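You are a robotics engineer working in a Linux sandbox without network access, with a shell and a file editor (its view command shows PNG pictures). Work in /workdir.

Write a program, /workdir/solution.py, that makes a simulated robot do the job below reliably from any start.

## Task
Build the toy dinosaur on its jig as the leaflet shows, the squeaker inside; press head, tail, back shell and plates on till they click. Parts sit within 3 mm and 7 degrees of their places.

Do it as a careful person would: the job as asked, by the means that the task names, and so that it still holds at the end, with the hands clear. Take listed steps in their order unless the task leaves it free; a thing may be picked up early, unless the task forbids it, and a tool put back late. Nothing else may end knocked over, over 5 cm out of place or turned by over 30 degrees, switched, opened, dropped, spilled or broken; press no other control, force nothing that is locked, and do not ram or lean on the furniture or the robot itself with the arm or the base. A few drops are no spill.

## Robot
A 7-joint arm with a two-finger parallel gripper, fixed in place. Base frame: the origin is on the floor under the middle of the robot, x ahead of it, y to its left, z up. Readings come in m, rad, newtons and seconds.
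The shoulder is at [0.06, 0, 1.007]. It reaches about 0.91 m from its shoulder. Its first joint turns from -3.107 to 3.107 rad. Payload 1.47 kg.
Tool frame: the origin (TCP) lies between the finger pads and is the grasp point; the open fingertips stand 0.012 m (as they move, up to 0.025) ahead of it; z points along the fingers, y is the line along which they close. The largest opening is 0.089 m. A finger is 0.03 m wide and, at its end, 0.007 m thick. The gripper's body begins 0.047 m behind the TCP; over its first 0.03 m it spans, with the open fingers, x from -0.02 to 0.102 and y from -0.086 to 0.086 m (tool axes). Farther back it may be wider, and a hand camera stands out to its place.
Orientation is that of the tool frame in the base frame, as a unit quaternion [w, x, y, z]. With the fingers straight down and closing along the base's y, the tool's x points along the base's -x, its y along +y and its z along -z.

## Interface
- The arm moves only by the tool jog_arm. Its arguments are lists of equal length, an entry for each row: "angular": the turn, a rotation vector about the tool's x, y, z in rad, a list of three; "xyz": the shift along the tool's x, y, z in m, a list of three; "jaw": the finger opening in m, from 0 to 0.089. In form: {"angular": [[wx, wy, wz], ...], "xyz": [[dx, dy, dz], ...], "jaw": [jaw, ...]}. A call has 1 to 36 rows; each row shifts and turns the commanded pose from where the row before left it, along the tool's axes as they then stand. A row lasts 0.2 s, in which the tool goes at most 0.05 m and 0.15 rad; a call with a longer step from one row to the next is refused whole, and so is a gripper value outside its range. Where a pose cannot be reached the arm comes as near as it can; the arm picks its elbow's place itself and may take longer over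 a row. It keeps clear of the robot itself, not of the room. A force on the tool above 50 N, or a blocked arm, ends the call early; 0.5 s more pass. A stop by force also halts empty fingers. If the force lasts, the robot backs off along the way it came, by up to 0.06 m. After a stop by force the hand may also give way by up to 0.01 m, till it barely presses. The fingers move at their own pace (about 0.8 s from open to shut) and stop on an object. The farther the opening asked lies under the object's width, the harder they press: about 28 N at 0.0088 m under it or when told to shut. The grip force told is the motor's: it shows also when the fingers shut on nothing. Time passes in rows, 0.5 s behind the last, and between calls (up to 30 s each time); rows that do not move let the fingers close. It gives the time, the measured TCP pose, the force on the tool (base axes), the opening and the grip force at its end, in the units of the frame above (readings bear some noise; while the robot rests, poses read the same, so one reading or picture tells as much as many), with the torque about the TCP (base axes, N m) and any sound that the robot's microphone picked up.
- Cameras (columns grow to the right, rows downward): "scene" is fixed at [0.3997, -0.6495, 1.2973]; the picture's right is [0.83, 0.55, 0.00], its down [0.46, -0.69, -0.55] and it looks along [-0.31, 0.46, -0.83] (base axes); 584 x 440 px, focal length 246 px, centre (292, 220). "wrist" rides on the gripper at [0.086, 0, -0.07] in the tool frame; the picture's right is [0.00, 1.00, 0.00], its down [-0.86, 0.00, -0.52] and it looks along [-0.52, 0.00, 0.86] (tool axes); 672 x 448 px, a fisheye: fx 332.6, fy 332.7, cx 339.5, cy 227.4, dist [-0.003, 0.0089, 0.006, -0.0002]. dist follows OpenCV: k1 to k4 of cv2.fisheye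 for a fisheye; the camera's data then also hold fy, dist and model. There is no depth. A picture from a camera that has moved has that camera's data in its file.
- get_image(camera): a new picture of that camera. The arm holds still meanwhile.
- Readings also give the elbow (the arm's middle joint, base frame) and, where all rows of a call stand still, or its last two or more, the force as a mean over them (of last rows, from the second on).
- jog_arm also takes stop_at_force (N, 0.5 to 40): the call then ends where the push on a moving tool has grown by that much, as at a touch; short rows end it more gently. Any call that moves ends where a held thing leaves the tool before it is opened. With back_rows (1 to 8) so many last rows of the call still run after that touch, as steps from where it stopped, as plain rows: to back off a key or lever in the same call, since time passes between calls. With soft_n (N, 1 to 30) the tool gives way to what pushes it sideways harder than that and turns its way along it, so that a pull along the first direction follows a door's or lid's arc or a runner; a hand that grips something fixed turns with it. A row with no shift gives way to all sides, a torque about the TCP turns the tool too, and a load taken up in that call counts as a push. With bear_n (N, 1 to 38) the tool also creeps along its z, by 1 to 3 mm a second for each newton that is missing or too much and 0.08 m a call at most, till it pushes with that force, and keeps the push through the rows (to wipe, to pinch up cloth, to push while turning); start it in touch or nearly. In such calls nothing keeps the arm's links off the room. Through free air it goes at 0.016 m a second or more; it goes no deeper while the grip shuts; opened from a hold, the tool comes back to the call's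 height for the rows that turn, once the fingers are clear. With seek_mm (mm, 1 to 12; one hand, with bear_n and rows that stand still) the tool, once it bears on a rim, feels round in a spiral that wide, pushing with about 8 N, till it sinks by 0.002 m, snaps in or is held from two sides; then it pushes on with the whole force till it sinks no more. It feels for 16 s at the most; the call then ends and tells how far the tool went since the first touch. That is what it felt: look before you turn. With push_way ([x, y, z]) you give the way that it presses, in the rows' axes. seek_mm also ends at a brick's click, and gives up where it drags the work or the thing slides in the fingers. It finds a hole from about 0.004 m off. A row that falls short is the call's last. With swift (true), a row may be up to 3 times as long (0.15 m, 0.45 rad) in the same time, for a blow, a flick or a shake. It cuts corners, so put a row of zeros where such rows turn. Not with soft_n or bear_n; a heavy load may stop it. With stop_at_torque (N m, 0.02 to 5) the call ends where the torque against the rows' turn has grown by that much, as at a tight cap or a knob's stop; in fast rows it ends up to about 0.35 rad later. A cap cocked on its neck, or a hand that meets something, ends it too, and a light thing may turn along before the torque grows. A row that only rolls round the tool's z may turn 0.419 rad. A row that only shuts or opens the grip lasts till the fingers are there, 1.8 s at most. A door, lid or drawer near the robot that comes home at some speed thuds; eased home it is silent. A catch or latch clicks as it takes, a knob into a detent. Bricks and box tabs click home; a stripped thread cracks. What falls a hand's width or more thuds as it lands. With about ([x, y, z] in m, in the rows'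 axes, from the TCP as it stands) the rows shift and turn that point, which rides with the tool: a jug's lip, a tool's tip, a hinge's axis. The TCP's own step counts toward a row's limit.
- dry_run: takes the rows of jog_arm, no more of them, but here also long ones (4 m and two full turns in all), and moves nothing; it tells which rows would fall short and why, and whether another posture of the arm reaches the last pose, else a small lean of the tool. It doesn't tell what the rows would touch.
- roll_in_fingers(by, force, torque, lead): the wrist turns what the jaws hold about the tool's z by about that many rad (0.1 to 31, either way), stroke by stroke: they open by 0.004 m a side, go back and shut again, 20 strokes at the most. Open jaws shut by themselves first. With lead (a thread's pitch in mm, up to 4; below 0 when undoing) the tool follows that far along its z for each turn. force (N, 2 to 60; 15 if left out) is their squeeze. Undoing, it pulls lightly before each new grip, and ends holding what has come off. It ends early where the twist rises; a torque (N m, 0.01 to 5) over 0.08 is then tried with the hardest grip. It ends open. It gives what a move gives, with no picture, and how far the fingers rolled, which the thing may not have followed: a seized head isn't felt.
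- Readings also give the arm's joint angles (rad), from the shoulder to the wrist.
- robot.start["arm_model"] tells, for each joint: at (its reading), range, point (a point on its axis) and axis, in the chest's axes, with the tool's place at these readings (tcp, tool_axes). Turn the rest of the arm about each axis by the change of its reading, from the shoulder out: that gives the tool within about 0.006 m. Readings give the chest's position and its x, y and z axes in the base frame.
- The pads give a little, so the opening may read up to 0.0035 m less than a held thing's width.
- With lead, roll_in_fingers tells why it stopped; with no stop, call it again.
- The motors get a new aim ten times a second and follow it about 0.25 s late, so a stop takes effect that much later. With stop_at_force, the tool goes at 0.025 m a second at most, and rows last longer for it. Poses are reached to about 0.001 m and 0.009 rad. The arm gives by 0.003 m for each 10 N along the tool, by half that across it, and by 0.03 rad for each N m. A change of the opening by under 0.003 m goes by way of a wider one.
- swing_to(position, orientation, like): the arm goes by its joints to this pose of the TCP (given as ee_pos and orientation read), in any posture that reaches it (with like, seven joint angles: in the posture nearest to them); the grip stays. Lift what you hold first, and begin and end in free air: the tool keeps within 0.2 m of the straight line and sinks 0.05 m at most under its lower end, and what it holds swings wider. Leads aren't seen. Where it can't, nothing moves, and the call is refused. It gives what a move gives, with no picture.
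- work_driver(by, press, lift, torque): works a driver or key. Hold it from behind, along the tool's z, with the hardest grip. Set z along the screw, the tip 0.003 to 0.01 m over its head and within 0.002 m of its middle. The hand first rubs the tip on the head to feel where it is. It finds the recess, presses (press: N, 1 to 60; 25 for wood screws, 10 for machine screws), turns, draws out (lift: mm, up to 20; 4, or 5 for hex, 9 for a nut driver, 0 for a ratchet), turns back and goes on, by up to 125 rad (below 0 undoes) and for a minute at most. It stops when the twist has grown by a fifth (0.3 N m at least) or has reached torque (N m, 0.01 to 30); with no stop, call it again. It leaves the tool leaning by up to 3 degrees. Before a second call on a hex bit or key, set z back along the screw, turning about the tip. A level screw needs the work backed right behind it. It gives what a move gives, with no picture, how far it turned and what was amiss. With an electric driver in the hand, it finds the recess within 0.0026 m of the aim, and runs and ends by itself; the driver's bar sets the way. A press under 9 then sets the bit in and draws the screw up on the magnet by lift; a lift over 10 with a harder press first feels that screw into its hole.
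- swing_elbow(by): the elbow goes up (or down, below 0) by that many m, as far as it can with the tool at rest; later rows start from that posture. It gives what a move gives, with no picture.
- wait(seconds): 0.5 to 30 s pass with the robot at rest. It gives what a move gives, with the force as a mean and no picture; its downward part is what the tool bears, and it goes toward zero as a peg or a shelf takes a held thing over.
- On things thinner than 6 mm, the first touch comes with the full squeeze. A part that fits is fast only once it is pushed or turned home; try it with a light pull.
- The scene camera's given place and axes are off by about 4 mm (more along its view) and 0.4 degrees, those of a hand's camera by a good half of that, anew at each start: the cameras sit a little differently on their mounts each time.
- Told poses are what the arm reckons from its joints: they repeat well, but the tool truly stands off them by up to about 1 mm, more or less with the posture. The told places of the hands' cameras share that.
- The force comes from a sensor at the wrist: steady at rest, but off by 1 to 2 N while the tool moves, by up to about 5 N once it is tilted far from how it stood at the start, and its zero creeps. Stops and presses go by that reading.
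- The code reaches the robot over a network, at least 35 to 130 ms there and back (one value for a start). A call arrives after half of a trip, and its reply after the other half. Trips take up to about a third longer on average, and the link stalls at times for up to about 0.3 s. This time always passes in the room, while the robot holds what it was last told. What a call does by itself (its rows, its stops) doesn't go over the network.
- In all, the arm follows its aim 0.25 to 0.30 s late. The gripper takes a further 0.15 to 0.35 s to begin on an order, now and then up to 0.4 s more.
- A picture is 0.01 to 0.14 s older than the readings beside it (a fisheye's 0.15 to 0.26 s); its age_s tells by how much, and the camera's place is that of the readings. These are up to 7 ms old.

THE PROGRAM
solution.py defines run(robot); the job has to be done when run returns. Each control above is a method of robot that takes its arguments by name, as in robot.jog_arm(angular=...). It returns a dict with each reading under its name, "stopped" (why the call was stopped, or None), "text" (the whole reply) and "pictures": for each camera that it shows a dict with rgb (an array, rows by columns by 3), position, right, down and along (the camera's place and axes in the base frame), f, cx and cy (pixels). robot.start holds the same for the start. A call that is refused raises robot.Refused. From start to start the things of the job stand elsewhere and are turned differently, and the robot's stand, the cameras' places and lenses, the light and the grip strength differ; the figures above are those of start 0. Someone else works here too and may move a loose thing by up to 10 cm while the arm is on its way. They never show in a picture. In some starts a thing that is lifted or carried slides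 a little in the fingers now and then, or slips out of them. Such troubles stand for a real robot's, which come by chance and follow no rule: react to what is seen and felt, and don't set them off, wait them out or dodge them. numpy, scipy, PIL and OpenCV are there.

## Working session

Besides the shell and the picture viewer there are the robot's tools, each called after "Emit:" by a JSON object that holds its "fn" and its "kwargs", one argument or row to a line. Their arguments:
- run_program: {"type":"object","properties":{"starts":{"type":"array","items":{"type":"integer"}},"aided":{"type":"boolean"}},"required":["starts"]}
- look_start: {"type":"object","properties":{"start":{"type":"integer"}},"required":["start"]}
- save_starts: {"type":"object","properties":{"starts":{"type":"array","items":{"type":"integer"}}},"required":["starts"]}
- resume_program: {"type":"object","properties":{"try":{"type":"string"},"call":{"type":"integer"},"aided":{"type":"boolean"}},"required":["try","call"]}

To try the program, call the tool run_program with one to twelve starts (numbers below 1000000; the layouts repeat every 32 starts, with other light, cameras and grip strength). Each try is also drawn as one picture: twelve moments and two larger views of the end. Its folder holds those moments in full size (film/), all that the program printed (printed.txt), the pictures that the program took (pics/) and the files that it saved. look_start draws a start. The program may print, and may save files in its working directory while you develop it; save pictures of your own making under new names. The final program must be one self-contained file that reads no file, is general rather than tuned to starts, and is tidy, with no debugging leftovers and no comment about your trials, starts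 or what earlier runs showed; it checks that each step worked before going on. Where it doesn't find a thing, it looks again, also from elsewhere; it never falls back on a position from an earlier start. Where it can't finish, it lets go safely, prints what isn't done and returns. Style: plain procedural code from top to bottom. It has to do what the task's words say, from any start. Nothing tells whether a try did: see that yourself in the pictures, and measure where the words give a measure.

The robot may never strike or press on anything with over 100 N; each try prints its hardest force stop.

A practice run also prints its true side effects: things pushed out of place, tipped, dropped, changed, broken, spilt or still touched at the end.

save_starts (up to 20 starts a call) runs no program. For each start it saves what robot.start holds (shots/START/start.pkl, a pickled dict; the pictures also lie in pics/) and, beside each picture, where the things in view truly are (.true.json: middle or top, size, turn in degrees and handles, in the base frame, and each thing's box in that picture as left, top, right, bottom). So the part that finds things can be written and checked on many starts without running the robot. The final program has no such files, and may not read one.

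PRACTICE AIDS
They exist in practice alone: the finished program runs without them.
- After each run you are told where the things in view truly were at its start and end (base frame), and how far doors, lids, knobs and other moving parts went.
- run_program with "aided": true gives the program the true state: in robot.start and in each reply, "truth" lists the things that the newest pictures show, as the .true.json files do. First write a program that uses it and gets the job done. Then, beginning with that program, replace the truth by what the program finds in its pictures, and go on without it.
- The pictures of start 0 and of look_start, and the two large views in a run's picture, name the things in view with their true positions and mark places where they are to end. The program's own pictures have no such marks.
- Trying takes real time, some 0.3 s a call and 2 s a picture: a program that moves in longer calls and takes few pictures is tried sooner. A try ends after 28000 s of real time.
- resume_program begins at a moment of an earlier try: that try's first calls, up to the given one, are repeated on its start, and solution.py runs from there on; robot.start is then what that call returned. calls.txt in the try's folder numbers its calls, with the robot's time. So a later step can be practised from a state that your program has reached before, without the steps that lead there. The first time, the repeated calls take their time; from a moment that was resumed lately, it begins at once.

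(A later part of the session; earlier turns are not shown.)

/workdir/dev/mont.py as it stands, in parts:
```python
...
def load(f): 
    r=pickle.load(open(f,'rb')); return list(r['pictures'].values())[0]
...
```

View /workdir/pics/a.png

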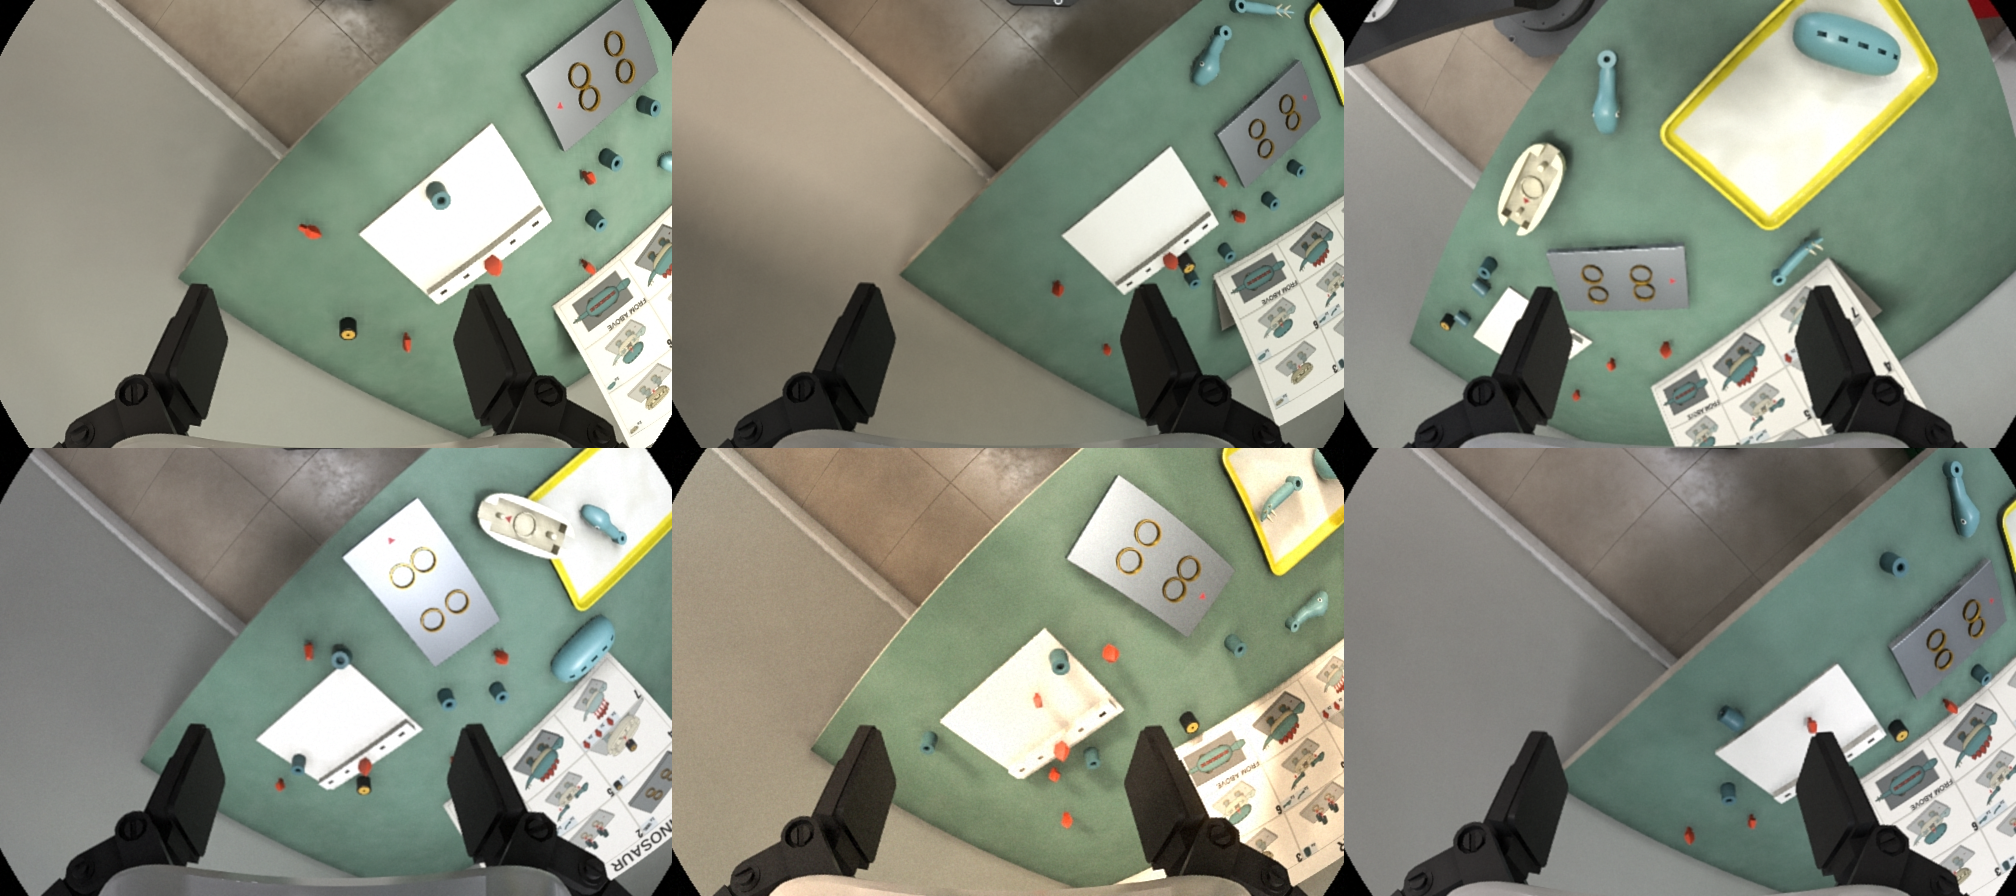

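```bash
mkdir -p /workdir/src; cd /workdir; cat > src/a_geom.py <<'E'
# ---------------------------------------------------------------- geometry

MM = 0.001
UP = np.array([0.0, 0.0, 1.0])


def unit(v):
    return v / np.maximum(np.linalg.norm(v, axis=-1, keepdims=True), 1e-12)


def wrap(angle):
    return (angle + np.pi) % (2 * np.pi) - np.pi


def turn(vector):
    return Rotation.from_rotvec(vector).as_matrix()


def turn_vector(R):
    return Rotation.from_matrix(R[:3, :3]).as_rotvec()


def pose(place=(0, 0, 0), R=np.eye(3)):
    T = np.eye(4)
    T[:3, :3], T[:3, 3] = R, place
    return T


def flat_pose(x, y, z, yaw=0.0):
    return pose((x, y, z), turn(UP * yaw))


def inverse(T):
    return pose(-T[:3, :3].T @ T[:3, 3], T[:3, :3].T)


def carry(T, points):
    return np.asarray(points) @ T[:3, :3].T + T[:3, 3]


def shifted(T, by):
    return pose(T[:3, 3] + by, T[:3, :3])


def heading(T):
    return np.arctan2(T[1, 0], T[0, 0])


def lean(T):
    return np.arccos(np.clip(T[2, 2], -1, 1))


def shortest_turn(a, b):
    """The rotation vector that takes direction a to direction b."""
    axis = np.cross(a, b)
    return unit(axis) * np.arctan2(np.linalg.norm(axis), np.dot(a, b))


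E
cat > src/c_vision.py <<'E'
# ---------------------------------------------------------------- pictures

def project(view, points):
    """Pixels of points given in the fisheye camera's own frame."""
    radial = np.hypot(points[..., 0], points[..., 1]) + 1e-12
    t = np.arctan2(radial, points[..., 2])
    k = view["dist"]
    bent = t * (1 + t ** 2 * (k[0] + t ** 2 * (k[1] + t ** 2 * (k[2] + t ** 2 * k[3]))))
    return points[..., :2] * (bent / radial)[..., None] * view["focal"] + view["centre"]


def camera_of(view):
    return view["told"] @ state["mount_fix"]


def pixels(view, points):
    return project(view, carry(inverse(camera_of(view)), points))


def sight_lines(view, uv):
    """Base-frame directions of the rays through these pixels."""
    xy = (np.asarray(uv, float) - view["centre"]) / view["focal"]
    bent = np.linalg.norm(xy, axis=-1, keepdims=True) + 1e-12
    k, t = view["dist"], bent
    for _ in range(6):
        t = bent / (1 + t ** 2 * (k[0] + t ** 2 * (k[1] + t ** 2 * (k[2] + t ** 2 * k[3]))))
    return np.concatenate([xy / bent * np.sin(t), np.cos(t)], -1) @ camera_of(view)[:3, :3].T


def at_height(view, uv, z):
    rays, eye = sight_lines(view, uv), camera_of(view)[:3, 3]
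    return eye + rays * ((z - eye[2]) / np.minimum(rays[..., 2:], -1e-3))


def sample(image, uv):
    flat = np.asarray(uv, np.float32).reshape(-1, 2)
    padded = np.zeros((-(-len(flat) // 256) * 256 + 256, 2), np.float32)
    padded[:len(flat)] = flat
    values = cv2.remap(image, padded.reshape(-1, 256, 2), None, cv2.INTER_LINEAR)
    return values.reshape((-1,) + image.shape[2:])[:len(flat)].reshape(uv.shape[:-1] + image.shape[2:])


def ramp(x, low, high):
    return np.clip((x - low) / (high - low), 0, 1).astype(np.float32)


def log_colours(rgb, blur):
    logs = np.log(cv2.GaussianBlur(rgb.astype(np.float32), (0, 0), blur) + 6)
    return logs[..., 0] - logs[..., 1], logs[..., 2] - logs[..., 1], logs[..., 1]


def mat_colour(rgb):
    """The commonest greenish colour of a picture: that of the table mat."""
    red, blue, level = log_colours(rgb, 2.0)
    green = (red + blue < -0.22) & (red < -0.03) & (blue < 0.03) & (level > 3.9)
    if green.mean() < 0.03:
        return None
    counts, a, b = np.histogram2d(red[green], blue[green], 50, [[-0.9, 0.1], [-0.9, 0.1]])
    i, j = np.unravel_index(cv2.GaussianBlur(counts, (0, 0), 1.0).argmax(), counts.shape)
    near = green & (np.hypot(red - a[i] - 0.01, blue - b[j] - 0.01) < 0.06)
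    return np.array([np.median(red[near]), np.median(blue[near]), np.median(level[near])])


def colour_maps(rgb, mat):
    """How much each pixel looks like each material, judged against the mat's colour."""
    red, blue, level = log_colours(rgb, 0.8)
    red, blue, level = red - mat[0], blue - mat[1], level - mat[2]
    lit = ramp(level, -1.7, -1.2)
    return {
        "red": ramp(red, 0.55, 0.85) * ramp(blue, -0.55, -0.35),
        "teal": ramp(0.8 * blue - 0.6 * red, 0.07, 0.17) * ramp(-red, -0.08, 0.02) * lit,
        "yellow": ramp(-blue, 0.12, 0.35) * ramp(red, 0.1, 0.25) * ramp(-red - 0.9 * blue, -0.4, -0.2),
        "black": ramp(-level, 0.45, 0.8) * ramp(red, 0.03, 0.13) * ramp(-red, -0.6, -0.45),
        "pale": ramp(red, 0.08, 0.16) * ramp(-red, -0.6, -0.45) * ramp(level, -0.6, -0.3) * ramp(blue, -0.3, -0.15),
        "mat": ramp(-np.hypot(red, blue), -0.13, -0.07) * lit,
    }


def make_view(picture, tool, gap):
    rgb = picture["rgb"]
    axes = np.column_stack([picture["right"], picture["down"], picture["along"]])
    view = {"told": pose(picture["position"], Rotation.from_matrix(axes).as_matrix()), "tool": tool, "gap": gap,
            "focal": np.array([picture["f"], picture["fy"]]), "dist": picture["dist"],
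            "centre": np.array([picture["cx"], picture["cy"]]) + PIXEL_ORIGIN, "rgb": rgb}
    seen = mat_colour(rgb)
    if seen is not None and (state.get("mat") is None or np.linalg.norm(seen[:2] - state["mat"][:2]) < 0.1):
        view["mat"] = seen
    else:
        view["mat"] = state["mat"]
    view["maps"] = colour_maps(rgb, view["mat"])
    smooth = cv2.GaussianBlur(rgb.astype(np.float32), (0, 0), 0.6)
    luma = smooth @ np.float32([0.3, 0.59, 0.11])
    view["tones"] = np.dstack([luma, 1.5 * (smooth[..., 0] - luma), 1.5 * (smooth[..., 2] - luma)])
    view["open"] = open_pixels(view)
    return view


# ---------------------------------------------------------------- fitting shapes to the edges in pictures

def hidden(points, eye, triangles, slack=0.8 * MM):
    """Which points have one of the triangles between them and the eye."""
    a, b, c = (triangles - eye).transpose(1, 0, 2)
    planes = np.stack([np.cross(b, c), np.cross(c, a), np.cross(a, b)])
    volume = np.einsum("ij,ij->i", a, planes[0])
    solid = np.abs(volume) > 1e-14
    planes = (planes[:, solid] / volume[solid, None]).astype(np.float32)
    rays = (points - eye).astype(np.float32)
    u, v, w = planes @ rays.T
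    nearer = u + v + w > 1 + slack / np.linalg.norm(rays, axis=1)
    return ((np.minimum(np.minimum(u, v), w) > 1e-6) & nearer).any(0)


def contour(shape, T, view, screens=(), spacing=2.5):
    """Points along the visible edges of a shape: their edge, the share along it, and which are outline."""
    camera = camera_of(view)
    eye = carry(inverse(T), camera[:3, 3])
    ends = shape["points"][shape["edges"]]
    facing = np.einsum("ijk,ik->ij", shape["sides"], unit(eye - ends.mean(1)))
    outline = facing[:, 0] * facing[:, 1] < 0
    index = np.flatnonzero((outline | (shape["sharp"] & (facing.min(1) > 0.12))) & shape["shown"])
    to_camera = inverse(camera) @ T
    uv = project(view, carry(to_camera, ends[index]))
    run = np.concatenate([[0], np.cumsum(np.minimum(np.linalg.norm(uv[:, 1] - uv[:, 0], axis=1), 400))])
    marks = np.arange(spacing / 2, run[-1], max(spacing, run[-1] / 600))
    slot = np.searchsorted(run, marks) - 1
    edge, share = index[slot], (marks - run[slot]) / (run[slot + 1] - run[slot])
    points = ends[edge, 0] + share[:, None] * (ends[edge, 1] - ends[edge, 0])
    along = unit(ends[edge, 1] - ends[edge, 0])
    out = unit(np.cross(along, points - eye))
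    out *= np.where(np.einsum("ij,ij->i", out, shape["sides"][edge].sum(1)) < 0, -1, 1)[:, None]
    uv = project(view, carry(to_camera, points))
    tangent = unit(project(view, carry(to_camera, points + 1e-4 * along)) - uv)
    normal = tangent[:, ::-1] * [1, -1]
    aside = project(view, carry(to_camera, points + 1e-4 * out)) - uv
    normal *= np.where(np.einsum("ij,ij->i", normal, aside) < 0, -1, 1)[:, None]
    keep = sample(view["open"], uv) > 0.99
    keep[keep] = ~hidden(points[keep] + 0.1 * MM * out[keep], eye, shape["triangles"])
    for other, other_T in screens:
        into = inverse(other_T) @ T
        keep[keep] = ~hidden(carry(into, points[keep]), carry(into, eye), other["triangles"])
    return {"edge": edge[keep], "share": share[keep], "points": points[keep], "uv": uv[keep], "normal": normal[keep],
            "outline": outline[edge[keep]]}


def edge_scores(shape, view, line, reach):
    """How well each step along each contour point's normal looks like the shape's edge."""
    steps = np.arange(-reach - 3, reach + 3.01, 0.5)
    spots = line["uv"][:, None] + steps[:, None] * line["normal"][:, None]
    tangent = (line["normal"][:, ::-1] * [1, -1])[:, None]
    tones = sum(sample(view["tones"], spots + k * tangent) for k in (-1, 0, 1)) / 3
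    slope = np.linalg.norm(tones[:, 2:] - tones[:, :-2], axis=2)[:, 5:-5]
    scaled = slope / (tones[:, 6:-6, 0] + 40)
    score = scaled ** 2 / (scaled ** 2 + 0.035 ** 2)
    if shape["colour"]:
        match = sample(view["maps"][shape["colour"]], spots)
        inner, outer = (match[:, :-12] + match[:, 2:-10]) / 2, (match[:, 12:] + match[:, 10:-2]) / 2
        score = score * np.where(line["outline"][:, None], (0.2 + 0.8 * inner) * (1 - 0.65 * outer), 0.7)
    return steps[6:-6], slope, score * (sample(view["open"], spots[:, 6:-6]) > 0.99)


def match_edges(shape, view, line, width):
    """For each contour point, the pixel of the likeliest edge near it and a weight."""
    steps, slope, score = edge_scores(shape, view, line, np.ceil(2.2 * width + 1))
    peak = (slope[:, 1:-1] >= slope[:, :-2]) & (slope[:, 1:-1] > slope[:, 2:])
    liking = peak * score[:, 1:-1] * np.exp(-0.5 * (steps[1:-1] / width) ** 2)
    best, rows = liking.argmax(1) + 1, np.arange(len(slope))
    a, b, c = slope[rows, best - 1], slope[rows, best], slope[rows, best + 1]
    offset = steps[best] + 0.25 * np.clip((c - a) / np.maximum(2 * b - a - c, 1e-6), -1, 1)
    return line["uv"] + offset[:, None] * line["normal"], score[rows, best] * (liking.max(1) > 0)


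E
cat > dev/vt.py <<'E'
import numpy as np, cv2, pickle, glob, sys, time
from scipy.spatial.transform import Rotation
from scipy import ndimage
from scipy.optimize import least_squares
np.set_printoptions(precision=4,suppress=True,linewidth=200)
state={'mount_fix':np.eye(4),'mat':None}
PIXEL_ORIGIN=0.0
for f in ('a_geom','b_shapes','c_vision'): exec(open(f'/workdir/src/{f}.py').read())
if 'open_pixels' not in globals():
    def open_pixels(view):
        m=np.ones(view['rgb'].shape[:2],np.float32); m[280:,:235]=0; m[280:,445:]=0; m[425:]=0; m[:2]=0;m[:,:2]=0;m[:,-2:]=0
        return m
def loadview(f):
    r=pickle.load(open(f,'rb')); return make_view(r['pictures']['wrist'],pose(*r['pose']),r['gap'])
def overlay(view,items,z=4,pad=12,box=None,match=None):
    lines=[contour(s,T,view,spacing=2.0) for s,T in items]
    uv=np.vstack([l['uv'] for l in lines])
    if box is None:
        c=(uv.min(0)+uv.max(0))/2; h=(uv.max(0)-uv.min(0))/2+pad
    else: c=(uv.min(0)+uv.max(0))/2 if len(uv) else np.array([336,224]); h=np.array(box)/2
    lo=np.round(c-h); W,H=(2*h*z).astype(int)
    M=np.float32([[z,0,-lo[0]*z],[0,z,-lo[1]*z]])
    im=cv2.warpAffine(view['rgb'],M,(W,H),flags=cv2.INTER_CUBIC)
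    for l in lines:
        for p,o in zip((l['uv']-lo)*z,l['outline']): cv2.circle(im,(int(round(p[0])),int(round(p[1]))),1,(255,255,0) if o else (255,0,255),-1)
    return im[::-1,::-1]
def mont(ims,cols,out='/workdir/pics/a.png'):
    H=max(i.shape[0] for i in ims);W=max(i.shape[1] for i in ims)
    ims=[np.pad(i,((0,H-i.shape[0]),(0,W-i.shape[1]),(0,0))) for i in ims]
    while len(ims)%cols: ims.append(np.zeros_like(ims[0]))
    cv2.imwrite(out,np.vstack([np.hstack(ims[i:i+cols]) for i in range(0,len(ims),cols)])[:,:,::-1])
def dpose(T,x): return pose(T[:3,3]+x[:3],turn(x[3:6])@T[:3,:3])
def shapefit(make,par,free,T,views,widths=(4,3,2,1.5,1,1),mount=False,perview=0.0005,tiltsig=0.002,psig=3.0,zsig=0.01,verbose=True):
    "fits shape parameters (mm), pose, optional mount and per-view shifts"
    par=dict(par); dv=np.zeros((len(views),3)); T0=T.copy(); par0=dict(par)
    for w in widths:
        sh=make(par); data=[]
        for v,d in zip(views,dv):
            l=contour(sh,shifted(T,d),v); tg,wt=match_edges(sh,v,l,w); data.append((l,tg,wt))
        dV=[]
        for k in free:
            p2=dict(par); p2[k]+=0.05; dV.append((make(p2)['points']-sh['points'])/0.05)
        dV=np.array(dV).reshape(len(free),len(sh['points']),3); nf=len(free); M0=state['mount_fix']
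        def res(x,raw=False):
            V=sh['points']+np.tensordot(x[:nf],dV,1); Tx=dpose(T,x[nf:nf+6]*1e-3); M=dpose(M0,x[nf+6:nf+12]*1e-3); D=x[nf+12:].reshape(-1,3)*1e-3+dv
            out=[]
            for v,d,(l,tg,wt) in zip(views,D,data):
                e=V[sh['edges'][l['edge']]]; P=e[:,0]+l['share'][:,None]*(e[:,1]-e[:,0])
                r=np.einsum('ij,ij->i',project(v,carry(inverse(v['told']@M)@shifted(Tx,d),P))-tg,l['normal'])
                if raw: out.append(r[wt>0.3]); continue
                c=0.4*w+0.1; out.append(np.sqrt(wt)*np.sign(r)*c*np.sqrt(np.log1p((r/c)**2))/1.0)
            if raw: return out
            out.append(np.array([(par[k]+x[i]-par0[k])/psig for i,k in enumerate(free)]))
            out.append(Tx[:2,2]/tiltsig-T0[:2,2]/tiltsig); out.append([(Tx[2,3]-T0[2,3])/zsig])
            out.append(x[nf+6:nf+12]*(0.01 if mount else 1e3)); out.append(D.ravel()/perview)
            return np.concatenate(out)
        x=least_squares(res,np.zeros(nf+12+3*len(views)),diff_step=None,x_scale=1.0,max_nfev=8,method='trf').x
        raw=res(x,True)
        for i,k in enumerate(free): par[k]+=x[i]
        T=dpose(T,x[nf:nf+6]*1e-3); state['mount_fix']=dpose(M0,x[nf+6:nf+12]*1e-3); dv=dv+x[nf+12:].reshape(-1,3)*1e-3
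    if verbose:
        print('pose',T[:3,3],np.degrees(heading(T)),np.degrees(lean(T)),'med res',np.round([np.median(np.abs(r)) if len(r) else -1 for r in raw],2))
        print({k:round(float(par[k]),2) for k in par}); print('dv rms mm',np.round(dv.std(0)*1e3,2))
    return par,T,dv
E
cat > src/b_shapes.py <<'E'
# ---------------------------------------------------------------- shapes of the parts (built in mm, kept in m)

def loft(sections, caps=(True, True)):
    """A solid skinned over closed sections with equal numbers of corners."""
    sections = np.asarray(sections, float)
    count, n = sections.shape[:2]
    points, faces = list(sections.reshape(-1, 3)), []
    for i in range(count - 1):
        for j in range(n):
            a, b = i * n + j, i * n + (j + 1) % n
            faces += [(a, b, b + n), (a, b + n, a + n)]
    if caps[0]:
        faces += [(len(points), (j + 1) % n, j) for j in range(n)]
        points.append(sections[0].mean(0))
    if caps[1]:
        faces += [(len(points), (count - 1) * n + j, (count - 1) * n + (j + 1) % n) for j in range(n)]
        points.append(sections[-1].mean(0))
    return np.array(points), np.array(faces)


def oval(a, b, z, x=0.0, y=0.0, n=24, power=2.0):
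    t = (np.arange(n) + 0.5) * 2 * np.pi / n
    c, s = np.cos(t), np.sin(t)
    grow = 1 + np.pi ** 2 / (3 * n ** 2)
    return np.column_stack([x + grow * a * np.sign(c) * np.abs(c) ** (2 / power),
                            y + grow * b * np.sign(s) * np.abs(s) ** (2 / power), np.full(n, z)])


def oblong(a, b, z, x=0.0, y=0.0):
    return np.array([[x + a, y - b, z], [x + a, y + b, z], [x - a, y + b, z], [x - a, y - b, z]], float)


def turned(profile, x=0.0, y=0.0, n=24, caps=(True, True)):
    return loft([oval(r, r, z, x, y, n) for r, z in profile], caps)


def make_shape(colour, solids, marks=(), blinds=(), crease=0.7):
    """Joins solids, marks (closed lines on an upward face) and blinds (solids that only hide) into one shape."""
    points, edges, sides, sharp, shown, triangles = [], [], [], [], [], []
    for k, (corners, faces) in enumerate(list(solids) + list(blinds)):
        base = len(points)
        points += list(corners)
        tri = corners[faces]
        triangles.append(tri)
        normals = unit(np.cross(tri[:, 1] - tri[:, 0], tri[:, 2] - tri[:, 0]))
        owners = {}
        for face, normal in zip(faces, normals):
            for a, b in zip(face, np.roll(face, 1)):
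                owners.setdefault((min(a, b) + base, max(a, b) + base), []).append(normal)
        for edge, pair in owners.items():
            if len(pair) == 2:
                edges.append(edge)
                sides.append(pair)
                sharp.append(np.dot(*pair) < np.cos(crease))
                shown.append(k < len(solids))
    for line in marks:
        base = len(points)
        points += list(np.asarray(line, float))
        for j in range(len(line)):
            edges.append((base + j, base + (j + 1) % len(line)))
            sides.append([UP, UP])
            sharp.append(True)
            shown.append(True)
    return {"colour": colour, "points": np.array(points) * MM, "edges": np.array(edges), "sides": np.array(sides),
            "sharp": np.array(sharp), "shown": np.array(shown), "triangles": np.concatenate(triangles) * MM}


E
cat > dev/f_jig.py <<'E'
exec(open('/workdir/dev/vt.py').read())
def make(p):
    rings=[turned([(p['ro'],p['h']),(p['ro'],p['hr']),(p['ri'],p['hr']),(p['ri'],p['h'])],x,y,32,(False,False)) for x,y in ((p['xf'],p['yf']),(p['xf'],-p['yf']),(p['xr'],p['yr']),(p['xr'],-p['yr']))]
    marks=[[(p['t0'],p['tw'],p['h']+.1),(p['t1'],0,p['h']+.1),(p['t0'],-p['tw'],p['h']+.1)]]
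    return make_shape(None,[loft([oblong(p['a'],p['b'],0),oblong(p['a'],p['b'],p['h'])])]+rings,marks)
par=dict(a=95,b=55,h=14,hr=20,ro=15.5,ri=13,xf=33,yf=16,xr=-35,yr=19.5,t0=72,t1=80,tw=4.5)
if __name__=='__main__':
  for PIXEL_ORIGIN in (0.0,-0.5):
    state['mount_fix']=np.eye(4)
    views=[loadview(f) for f in sorted(glob.glob('/workdir/runs/005_start2/jig_*.pkl'))]
    T=flat_pose(0.46,-0.045,0.74,np.pi/2)
    p,T,dv=shapefit(make,par,[],T,views,widths=(8,6,4,3),mount=True,perview=1e-5)
    p,T,dv=shapefit(make,p,list(par),T,views,widths=(3,2,1.5,1,1),mount=True,perview=0.0003)
    print(state['mount_fix'][:3,3],turn_vector(state['mount_fix'])); print(np.round(dv*1e3,2))
  mont([overlay(v,[(make(p),shifted(T,d))],z=2.5,box=(330,260)) for v,d in list(zip(views,dv))[:4]],2)
E
time python3 dev/f_jig.py
```

```text
pose [ 0.4583 -0.0451  0.7388] 89.96454685596836 0.08204771884796978 med res [0.39 0.68 0.81 0.54 0.71 0.86 0.46 0.52 1.05 0.44 0.82 0.59]
{'a': 95.0, 'b': 55.0, 'h': 14.0, 'hr': 20.0, 'ro': 15.5, 'ri': 13.0, 'xf': 33.0, 'yf': 16.0, 'xr': -35.0, 'yr': 19.5, 't0': 72.0, 't1': 80.0, 'tw': 4.5}
dv rms mm [0. 0. 0.]
pose [ 0.4583 -0.0452  0.7375] 90.11477700122535 0.18902507884176317 med res [0.26 0.66 0.72 0.25 0.49 0.57 0.3  0.47 0.57 0.31 0.39 0.41]
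{'a': 97.41, 'b': 56.21, 'h': 15.26, 'hr': 21.4, 'ro': 15.29, 'ri': 13.45, 'xf': 34.32, 'yf': 16.32, 'xr': -35.8, 'yr': 19.92, 't0': 74.59, 't1': 82.54, 'tw': 5.31}
dv rms mm [0.12 0.33 0.26]
[-0.001  -0.0031 -0.0089] [ 0.0026  0.0008 -0.0031]
[[-0.05 -0.31  0.15]
 [-0.15  0.32  0.08]
 [-0.05  0.15 -0.21]
 [ 0.   -0.33 -0.23]
 [-0.14  0.44 -0.56]
 [ 0.   -0.39  0.32]
 [ 0.1  -0.13 -0.21]
 [ 0.04  0.25 -0.01]
 [ 0.23  0.24  0.37]
 [-0.12  0.17  0.18]
 [-0.04 -0.62 -0.11]
 [ 0.19  0.21  0.22]]
pose [ 0.4583 -0.0451  0.7387] 89.96682139902263 0.08330469998546289 med res [0.4  0.7  0.79 0.54 0.71 0.87 0.47 0.52 1.06 0.44 0.82 0.6 ]
{'a': 95.0, 'b': 55.0, 'h': 14.0, 'hr': 20.0, 'ro': 15.5, 'ri': 13.0, 'xf': 33.0, 'yf': 16.0, 'xr': -35.0, 'yr': 19.5, 't0': 72.0, 't1': 80.0, 'tw': 4.5}
dv rms mm [0.   0.01 0.  ]
pose [ 0.4583 -0.0452  0.7375] 90.10839045643948 0.19222949879811824 med res [0.26 0.66 0.74 0.25 0.49 0.59 0.3  0.47 0.56 0.3  0.4  0.39]
{'a': 97.61, 'b': 56.32, 'h': 15.31, 'hr': 21.39, 'ro': 15.32, 'ri': 13.48, 'xf': 34.38, 'yf': 16.36, 'xr': -35.9, 'yr': 19.98, 't0': 74.74, 't1': 82.69, 'tw': 5.33}
dv rms mm [0.12 0.33 0.26]
[-0.001  -0.0032 -0.0093] [ 0.0038 -0.0007 -0.0031]
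[[-0.08 -0.31  0.13]
 [-0.13  0.28  0.06]
 [-0.01  0.17 -0.17]
 [-0.01 -0.34 -0.25]
 [-0.15  0.46 -0.57]
 [-0.   -0.41  0.32]
 [ 0.09 -0.13 -0.22]
 [ 0.04  0.27 -0.01]
 [ 0.27  0.18  0.38]
 [-0.14  0.2   0.18]
 [-0.05 -0.61 -0.1 ]
 [ 0.18  0.25  0.24]]
real	0m14.095s
user	0m26.097s
sys	0m0.412s
```

View /workdir/pics/a.png

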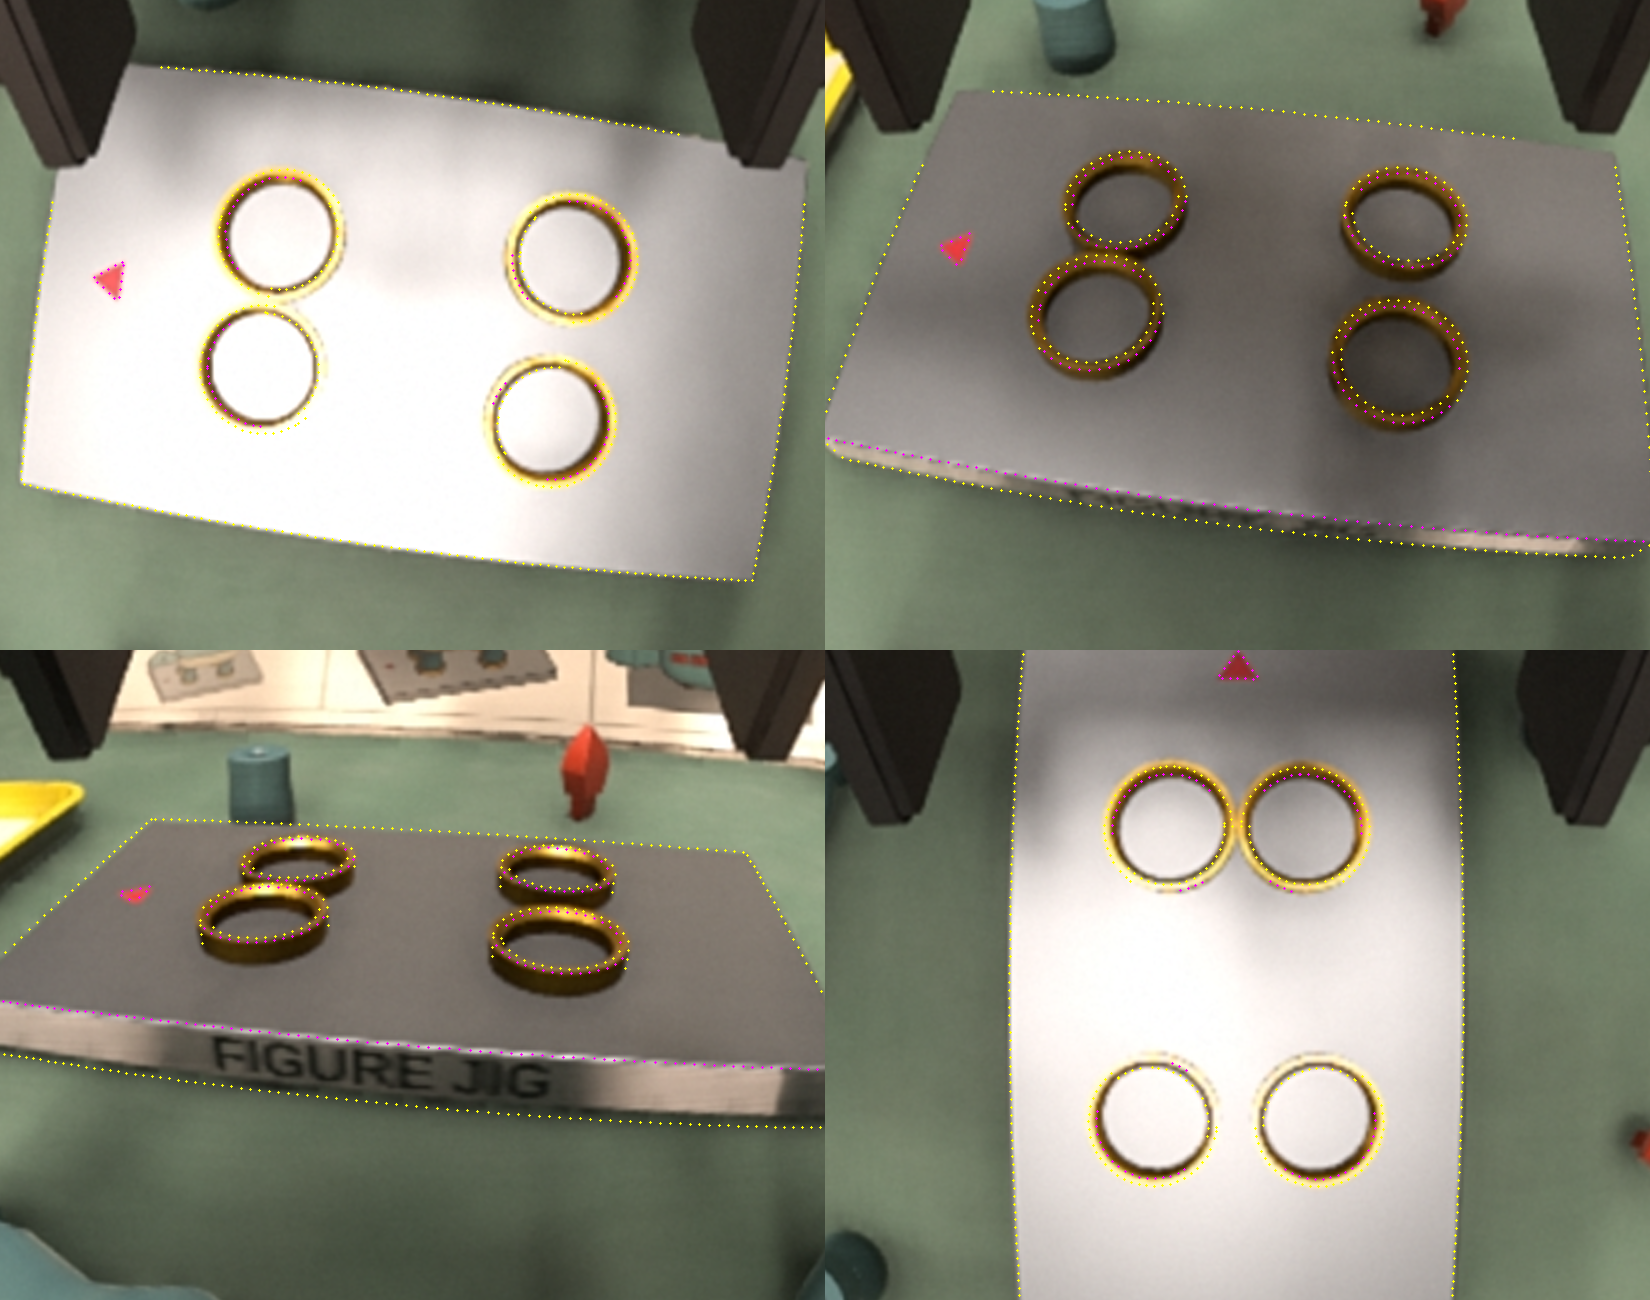

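```bash
cd /workdir; cat > dev/f_jig.py <<'E'
exec(open('/workdir/dev/vt.py').read())
def make(p):
    C=((p['xf'],p['yf']),(p['xf'],-p['yf']),(p['xr'],p['yr']),(p['xr'],-p['yr']))
    rings=[turned([(p['ro'],p['h']),(p['ro'],p['hr']),(p['rc'],p['hr']),(p['ri'],p['hc']),(p['ri'],p['h'])],x,y,32,(False,False)) for x,y in C]
    marks=[[(p['t0'],p['tw'],p['h']+.1),(p['t1'],0,p['h']+.1),(p['t0'],-p['tw'],p['h']+.1)]]
    marks+=[oval(r,r,p['h']+.05,x,y,32) for x,y in C for r in (p['ro']+.15,p['ri']-.15)]
    return make_shape(None,[loft([oblong(p['a'],p['b'],0),oblong(p['a'],p['b'],p['h'])])]+rings,marks,crease=1.2)
par=dict(a=95,b=55,h=12.5,hr=20,ro=15.5,ri=13,rc=15,hc=18,xf=34,yf=16,xr=-35,yr=19.5,t0=72.5,t1=80,tw=5)
if __name__=='__main__':
    views=[loadview(f) for f in sorted(glob.glob('/workdir/runs/005_start2/jig_*.pkl'))]
    T=flat_pose(0.4585,-0.045,0.74,np.pi/2)
    p,T,dv=shapefit(make,par,[],T,views,widths=(6,4,3),mount=True,perview=1e-5)
    p,T,dv=shapefit(make,p,[k for k in par if k not in 'ab'],T,views,widths=(3,2,2,1.5,1,1),mount=True,perview=0.0003)
    print(state['mount_fix'][:3,3],turn_vector(state['mount_fix'])); print(np.round(dv*1e3,2))
    pickle.dump(state['mount_fix'],open('/workdir/dev/mount2.pkl','wb'))
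    mont([overlay(v,[(make(p),shifted(T,d))],z=3.5,box=(230,160)) for v,d in list(zip(views,dv))[1:5]],2)
E
time python3 dev/f_jig.py
```

```text
pose [ 0.4583 -0.045   0.7398] 89.82560689372593 0.26961075547611424 med res [0.46 0.66 1.17 0.54 0.81 1.15 0.52 0.73 1.33 0.56 0.84 1.1 ]
{'a': 95.0, 'b': 55.0, 'h': 12.5, 'hr': 20.0, 'ro': 15.5, 'ri': 13.0, 'rc': 15.0, 'hc': 18.0, 'xf': 34.0, 'yf': 16.0, 'xr': -35.0, 'yr': 19.5, 't0': 72.5, 't1': 80.0, 'tw': 5.0}
dv rms mm [0. 0. 0.]
pose [ 0.4584 -0.0452  0.7377] 89.98361997039565 0.26875286371321677 med res [0.25 0.38 0.42 0.32 0.28 0.44 0.29 0.4  0.45 0.3  0.23 0.4 ]
{'a': 95.0, 'b': 55.0, 'h': 15.18, 'hr': 21.09, 'ro': 15.34, 'ri': 12.66, 'rc': 14.99, 'hc': 19.73, 'xf': 34.41, 'yf': 15.71, 'xr': -34.41, 'yr': 19.23, 't0': 72.7, 't1': 80.67, 'tw': 5.15}
dv rms mm [0.13 0.32 0.32]
[-0.0007 -0.0032 -0.0043] [ 0.002  -0.0003 -0.0014]
[[-0.06 -0.19  0.16]
 [ 0.01  0.08 -0.16]
 [ 0.07 -0.07 -0.32]
 [-0.02 -0.23 -0.09]
 [-0.15  0.56 -0.62]
 [-0.12 -0.58  0.16]
 [ 0.12 -0.04 -0.09]
 [-0.16  0.27  0.01]
 [ 0.19 -0.01  0.52]
 [-0.09  0.32  0.24]
 [-0.05 -0.46 -0.3 ]
 [ 0.25  0.34  0.49]]
real	0m6.828s
user	0m12.462s
sys	0m0.259s
```

View /workdir/pics/a.png

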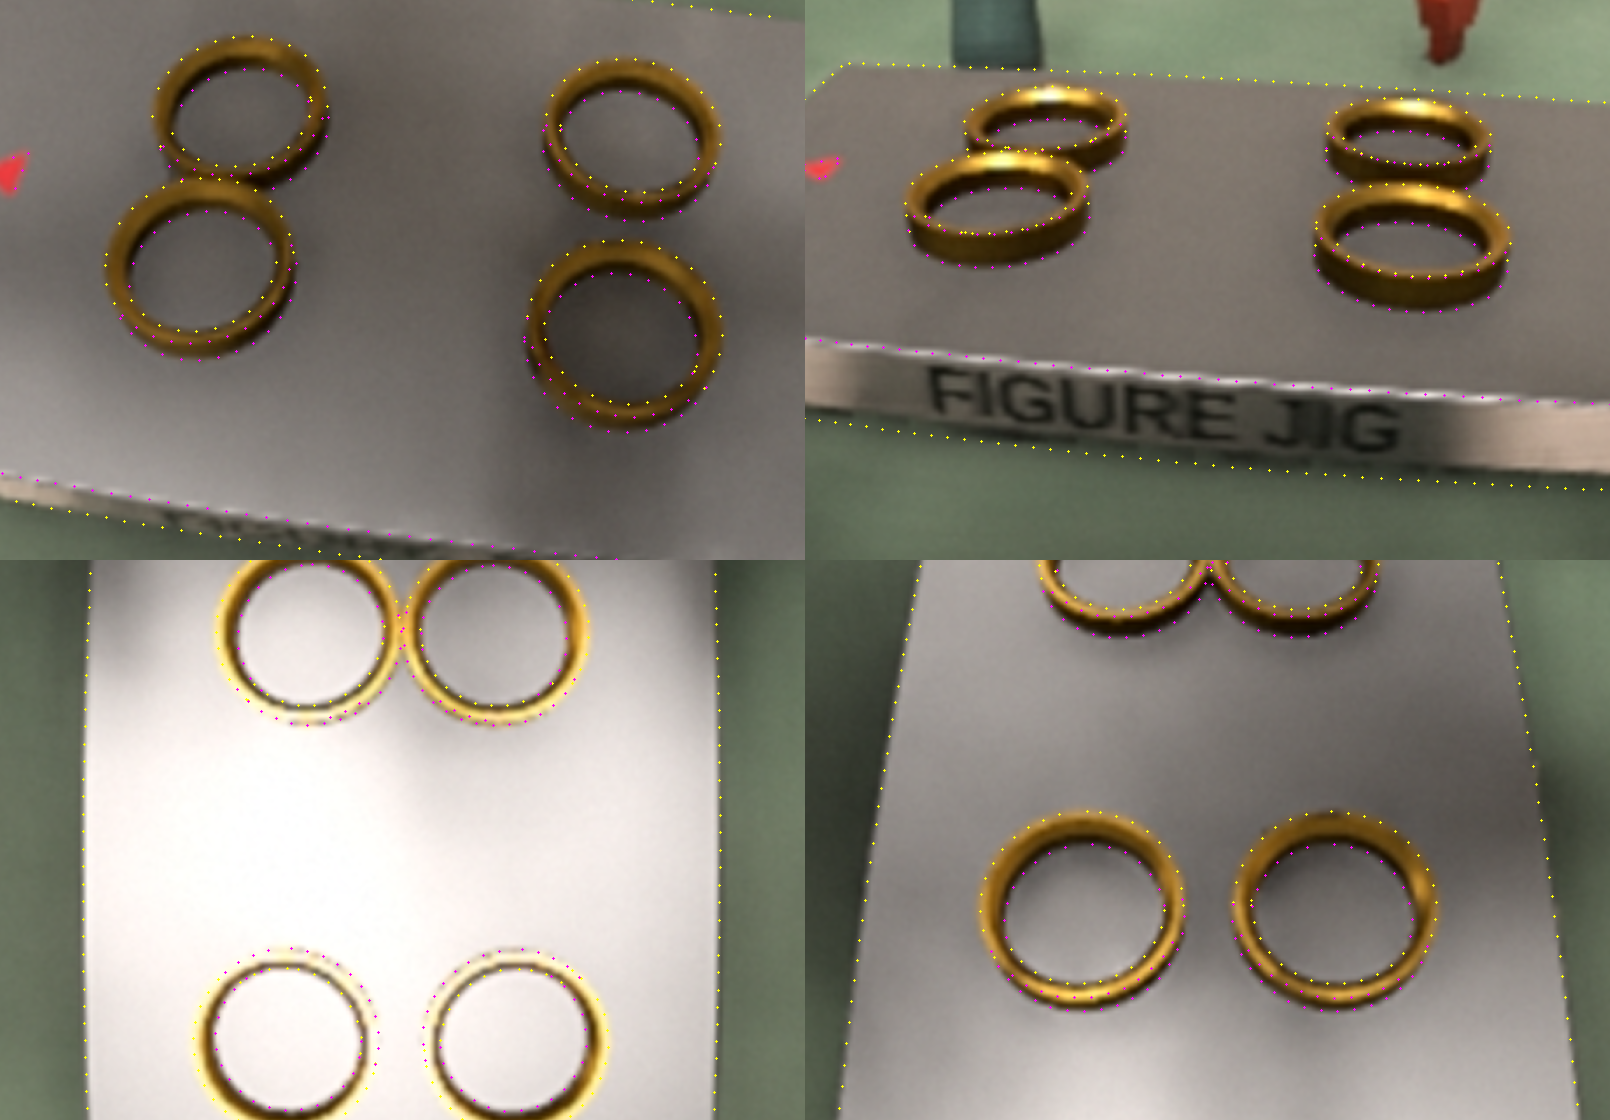

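```bash
cd /workdir; cat > dev/f_small.py <<'E'
exec(open('/workdir/dev/vt.py').read())
state['mount_fix']=pickle.load(open('/workdir/dev/mount2.pkl','rb'))
def V(n): return [loadview(f) for f in sorted(glob.glob(f'/workdir/runs/005_start2/{n}_*.pkl'))]
def leg(p):
    return make_shape('teal',[turned([(p['r0'],0),(p['r1'],p['z1']),(p['r2'],8),(p['r3'],14),(p['r4'],20),(p['r5'],p['h']),(p['rc'],p['h']),(p['ri'],p['hc']),(p['ri'],14)],n=32)],crease=0.6)
def squeak(p):
    return make_shape(None,[turned([(p['r0'],0),(p['r1'],p['z1']),(p['r1'],p['z2']),(p['r3'],p['h'])],n=32)],[oval(p['ro'],p['ro'],p['h']+.2),oval(p['ri'],p['ri'],p['h']+.2)],crease=1.3)
def plate(p):
    return make_shape('red',[loft([oblong(p['ta0'],p['tb0'],0),oblong(p['ta'],p['tb'],p['tz']),oblong(p['ta'],p['tb'],p['z0']),oblong(p['a0'],p['b0'],p['z0']),oblong(p['a1'],p['b1'],p['z1']),oblong(p['a2'],p['b2'],p['z2']),oblong(p['a3'],p['b3'],p['h'])])],crease=2.0)
ims=[]
for n,mk,par,T,fixed in [
 ('leg',leg,dict(r0=10.5,r1=12,z1=2,r2=12,r3=11.5,r4=10.5,r5=10.3,h=28,rc=5.5,ri=4,hc=26),flat_pose(0.351,-0.128,0.739),['h']),
 ('squeak',squeak,dict(r0=11.5,r1=13,z1=1.5,z2=23,r3=11.5,h=24.5,ro=9.5,ri=2.3),flat_pose(0.629,-0.23,0.739),[]),
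 ('small',plate,dict(ta0=3,tb0=1.5,ta=3.8,tb=2.4,tz=1.5,z0=9,a0=5,b0=5,a1=8,b1=5,z1=17,a2=5,b2=4,z2=24,a3=0.5,b3=1.5,h=29),flat_pose(0.428,-0.236,0.745,np.radians(-177)),[]),
 ('medium',plate,dict(ta0=4,tb0=1.5,ta=5,tb=2.4,tz=1.5,z0=9,a0=6,b0=5,a1=9.5,b1=5,z1=20,a2=6,b2=4,z2=29,a3=0.5,b3=1.5,h=36),flat_pose(0.541,-0.376,0.745,np.radians(-54)),[]),
 ('large',plate,dict(ta0=5,tb0=1.5,ta=6,tb=2.4,tz=1.5,z0=9,a0=7,b0=5,a1=11,b1=5,z1=23,a2=7,b2=4,z2=34,a3=0.5,b3=1.5,h=43),flat_pose(0.517,-0.305,0.747,np.radians(-90)),['ta0','tb0','ta','tb','tz','h'])]:
    views=V(n); print(n)
    if n=='large':
        mk=lambda p: make_shape('red',[loft([oblong(p['a0'],p['b0'],p['z0']),oblong(p['a1'],p['b1'],p['z1']),oblong(p['a2'],p['b2'],p['z2']),oblong(p['a3'],p['b3'],p['h'])])],crease=2.0)
    p,T,dv=shapefit(mk,par,[],T,views,widths=(5,3,2),perview=1e-5,verbose=False)
    p,T,dv=shapefit(mk,p,[k for k in par if k not in fixed],T,views,widths=(2,2,1.5,1.5,1,1),perview=0.002,psig=2)
    ims+=[overlay(v,[(mk(p),shifted(T,d))],z=3,box=(90,110)) for v,d in list(zip(views,dv))[:6]]
mont(ims,6)
E
time python3 dev/f_small.py
```

```text
leg
pose [ 0.3505 -0.1279  0.7399] 1.6024834986108398 0.08882590295853952 med res [0.09 0.28 0.15 0.09 0.25 0.19 0.08 0.2  0.22 0.09 0.24 0.13]
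{'r0': 11.53, 'r1': 11.95, 'z1': 1.9, 'r2': 11.88, 'r3': 11.22, 'r4': 10.85, 'r5': 11.06, 'h': 28.0, 'rc': 5.68, 'ri': 4.1, 'hc': 26.24}
dv rms mm [0.21 0.35 0.52]
squeak
pose [ 0.628  -0.2298  0.7397] -1.369262253405747 0.058507393011553846 med res [0.11 0.22 0.21 0.18 0.2  0.2  0.19 0.18 0.18 0.21]
{'r0': 12.34, 'r1': 13.06, 'z1': 0.86, 'z2': 23.93, 'r3': 12.02, 'h': 25.15, 'ro': 9.55, 'ri': 2.31}
dv rms mm [0.38 0.45 0.96]
small
pose [ 0.4275 -0.2361  0.7448] -176.6515547171384 0.017445403944171038 med res [0.12 0.18 0.16 0.09 0.15 0.12 0.07 0.16 0.15 0.04 0.09 0.12]
{'ta0': 2.55, 'tb0': 0.99, 'ta': 3.97, 'tb': 2.5, 'tz': 1.55, 'z0': 10.4, 'a0': 4.69, 'b0': 4.84, 'a1': 7.84, 'b1': 4.87, 'z1': 17.76, 'a2': 5.24, 'b2': 4.06, 'z2': 23.0, 'a3': 0.87, 'b3': 1.38, 'h': 29.01}
dv rms mm [0.33 0.4  0.46]
medium
pose [ 0.5405 -0.3758  0.7451] -53.75467627891677 0.08931805407594105 med res [0.11 0.13 0.21 0.2  0.24 0.23 0.24 0.18 0.22 0.2  0.16 0.13]
{'ta0': 3.73, 'tb0': 1.15, 'ta': 4.96, 'tb': 2.57, 'tz': 1.49, 'z0': 10.18, 'a0': 6.0, 'b0': 4.93, 'a1': 9.63, 'b1': 4.96, 'z1': 20.39, 'a2': 6.96, 'b2': 4.38, 'z2': 27.43, 'a3': 0.86, 'b3': 1.31, 'h': 36.0}
dv rms mm [0.29 0.34 0.67]
large
pose [ 0.5164 -0.3048  0.7474] -89.94878791522083 0.03011693538754368 med res [0.11 0.22 0.18 0.13 0.4  0.17 0.04 0.1  0.11 0.06 0.24 0.13]
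{'ta0': 5.0, 'tb0': 1.5, 'ta': 6.0, 'tb': 2.4, 'tz': 1.5, 'z0': 10.06, 'a0': 6.92, 'b0': 4.84, 'a1': 11.09, 'b1': 4.85, 'z1': 23.04, 'a2': 8.7, 'b2': 4.48, 'z2': 31.57, 'a3': 0.8, 'b3': 1.23, 'h': 43.0}
dv rms mm [0.34 0.24 0.53]
real	0m14.772s
user	0m27.232s
sys	0m0.300s
```

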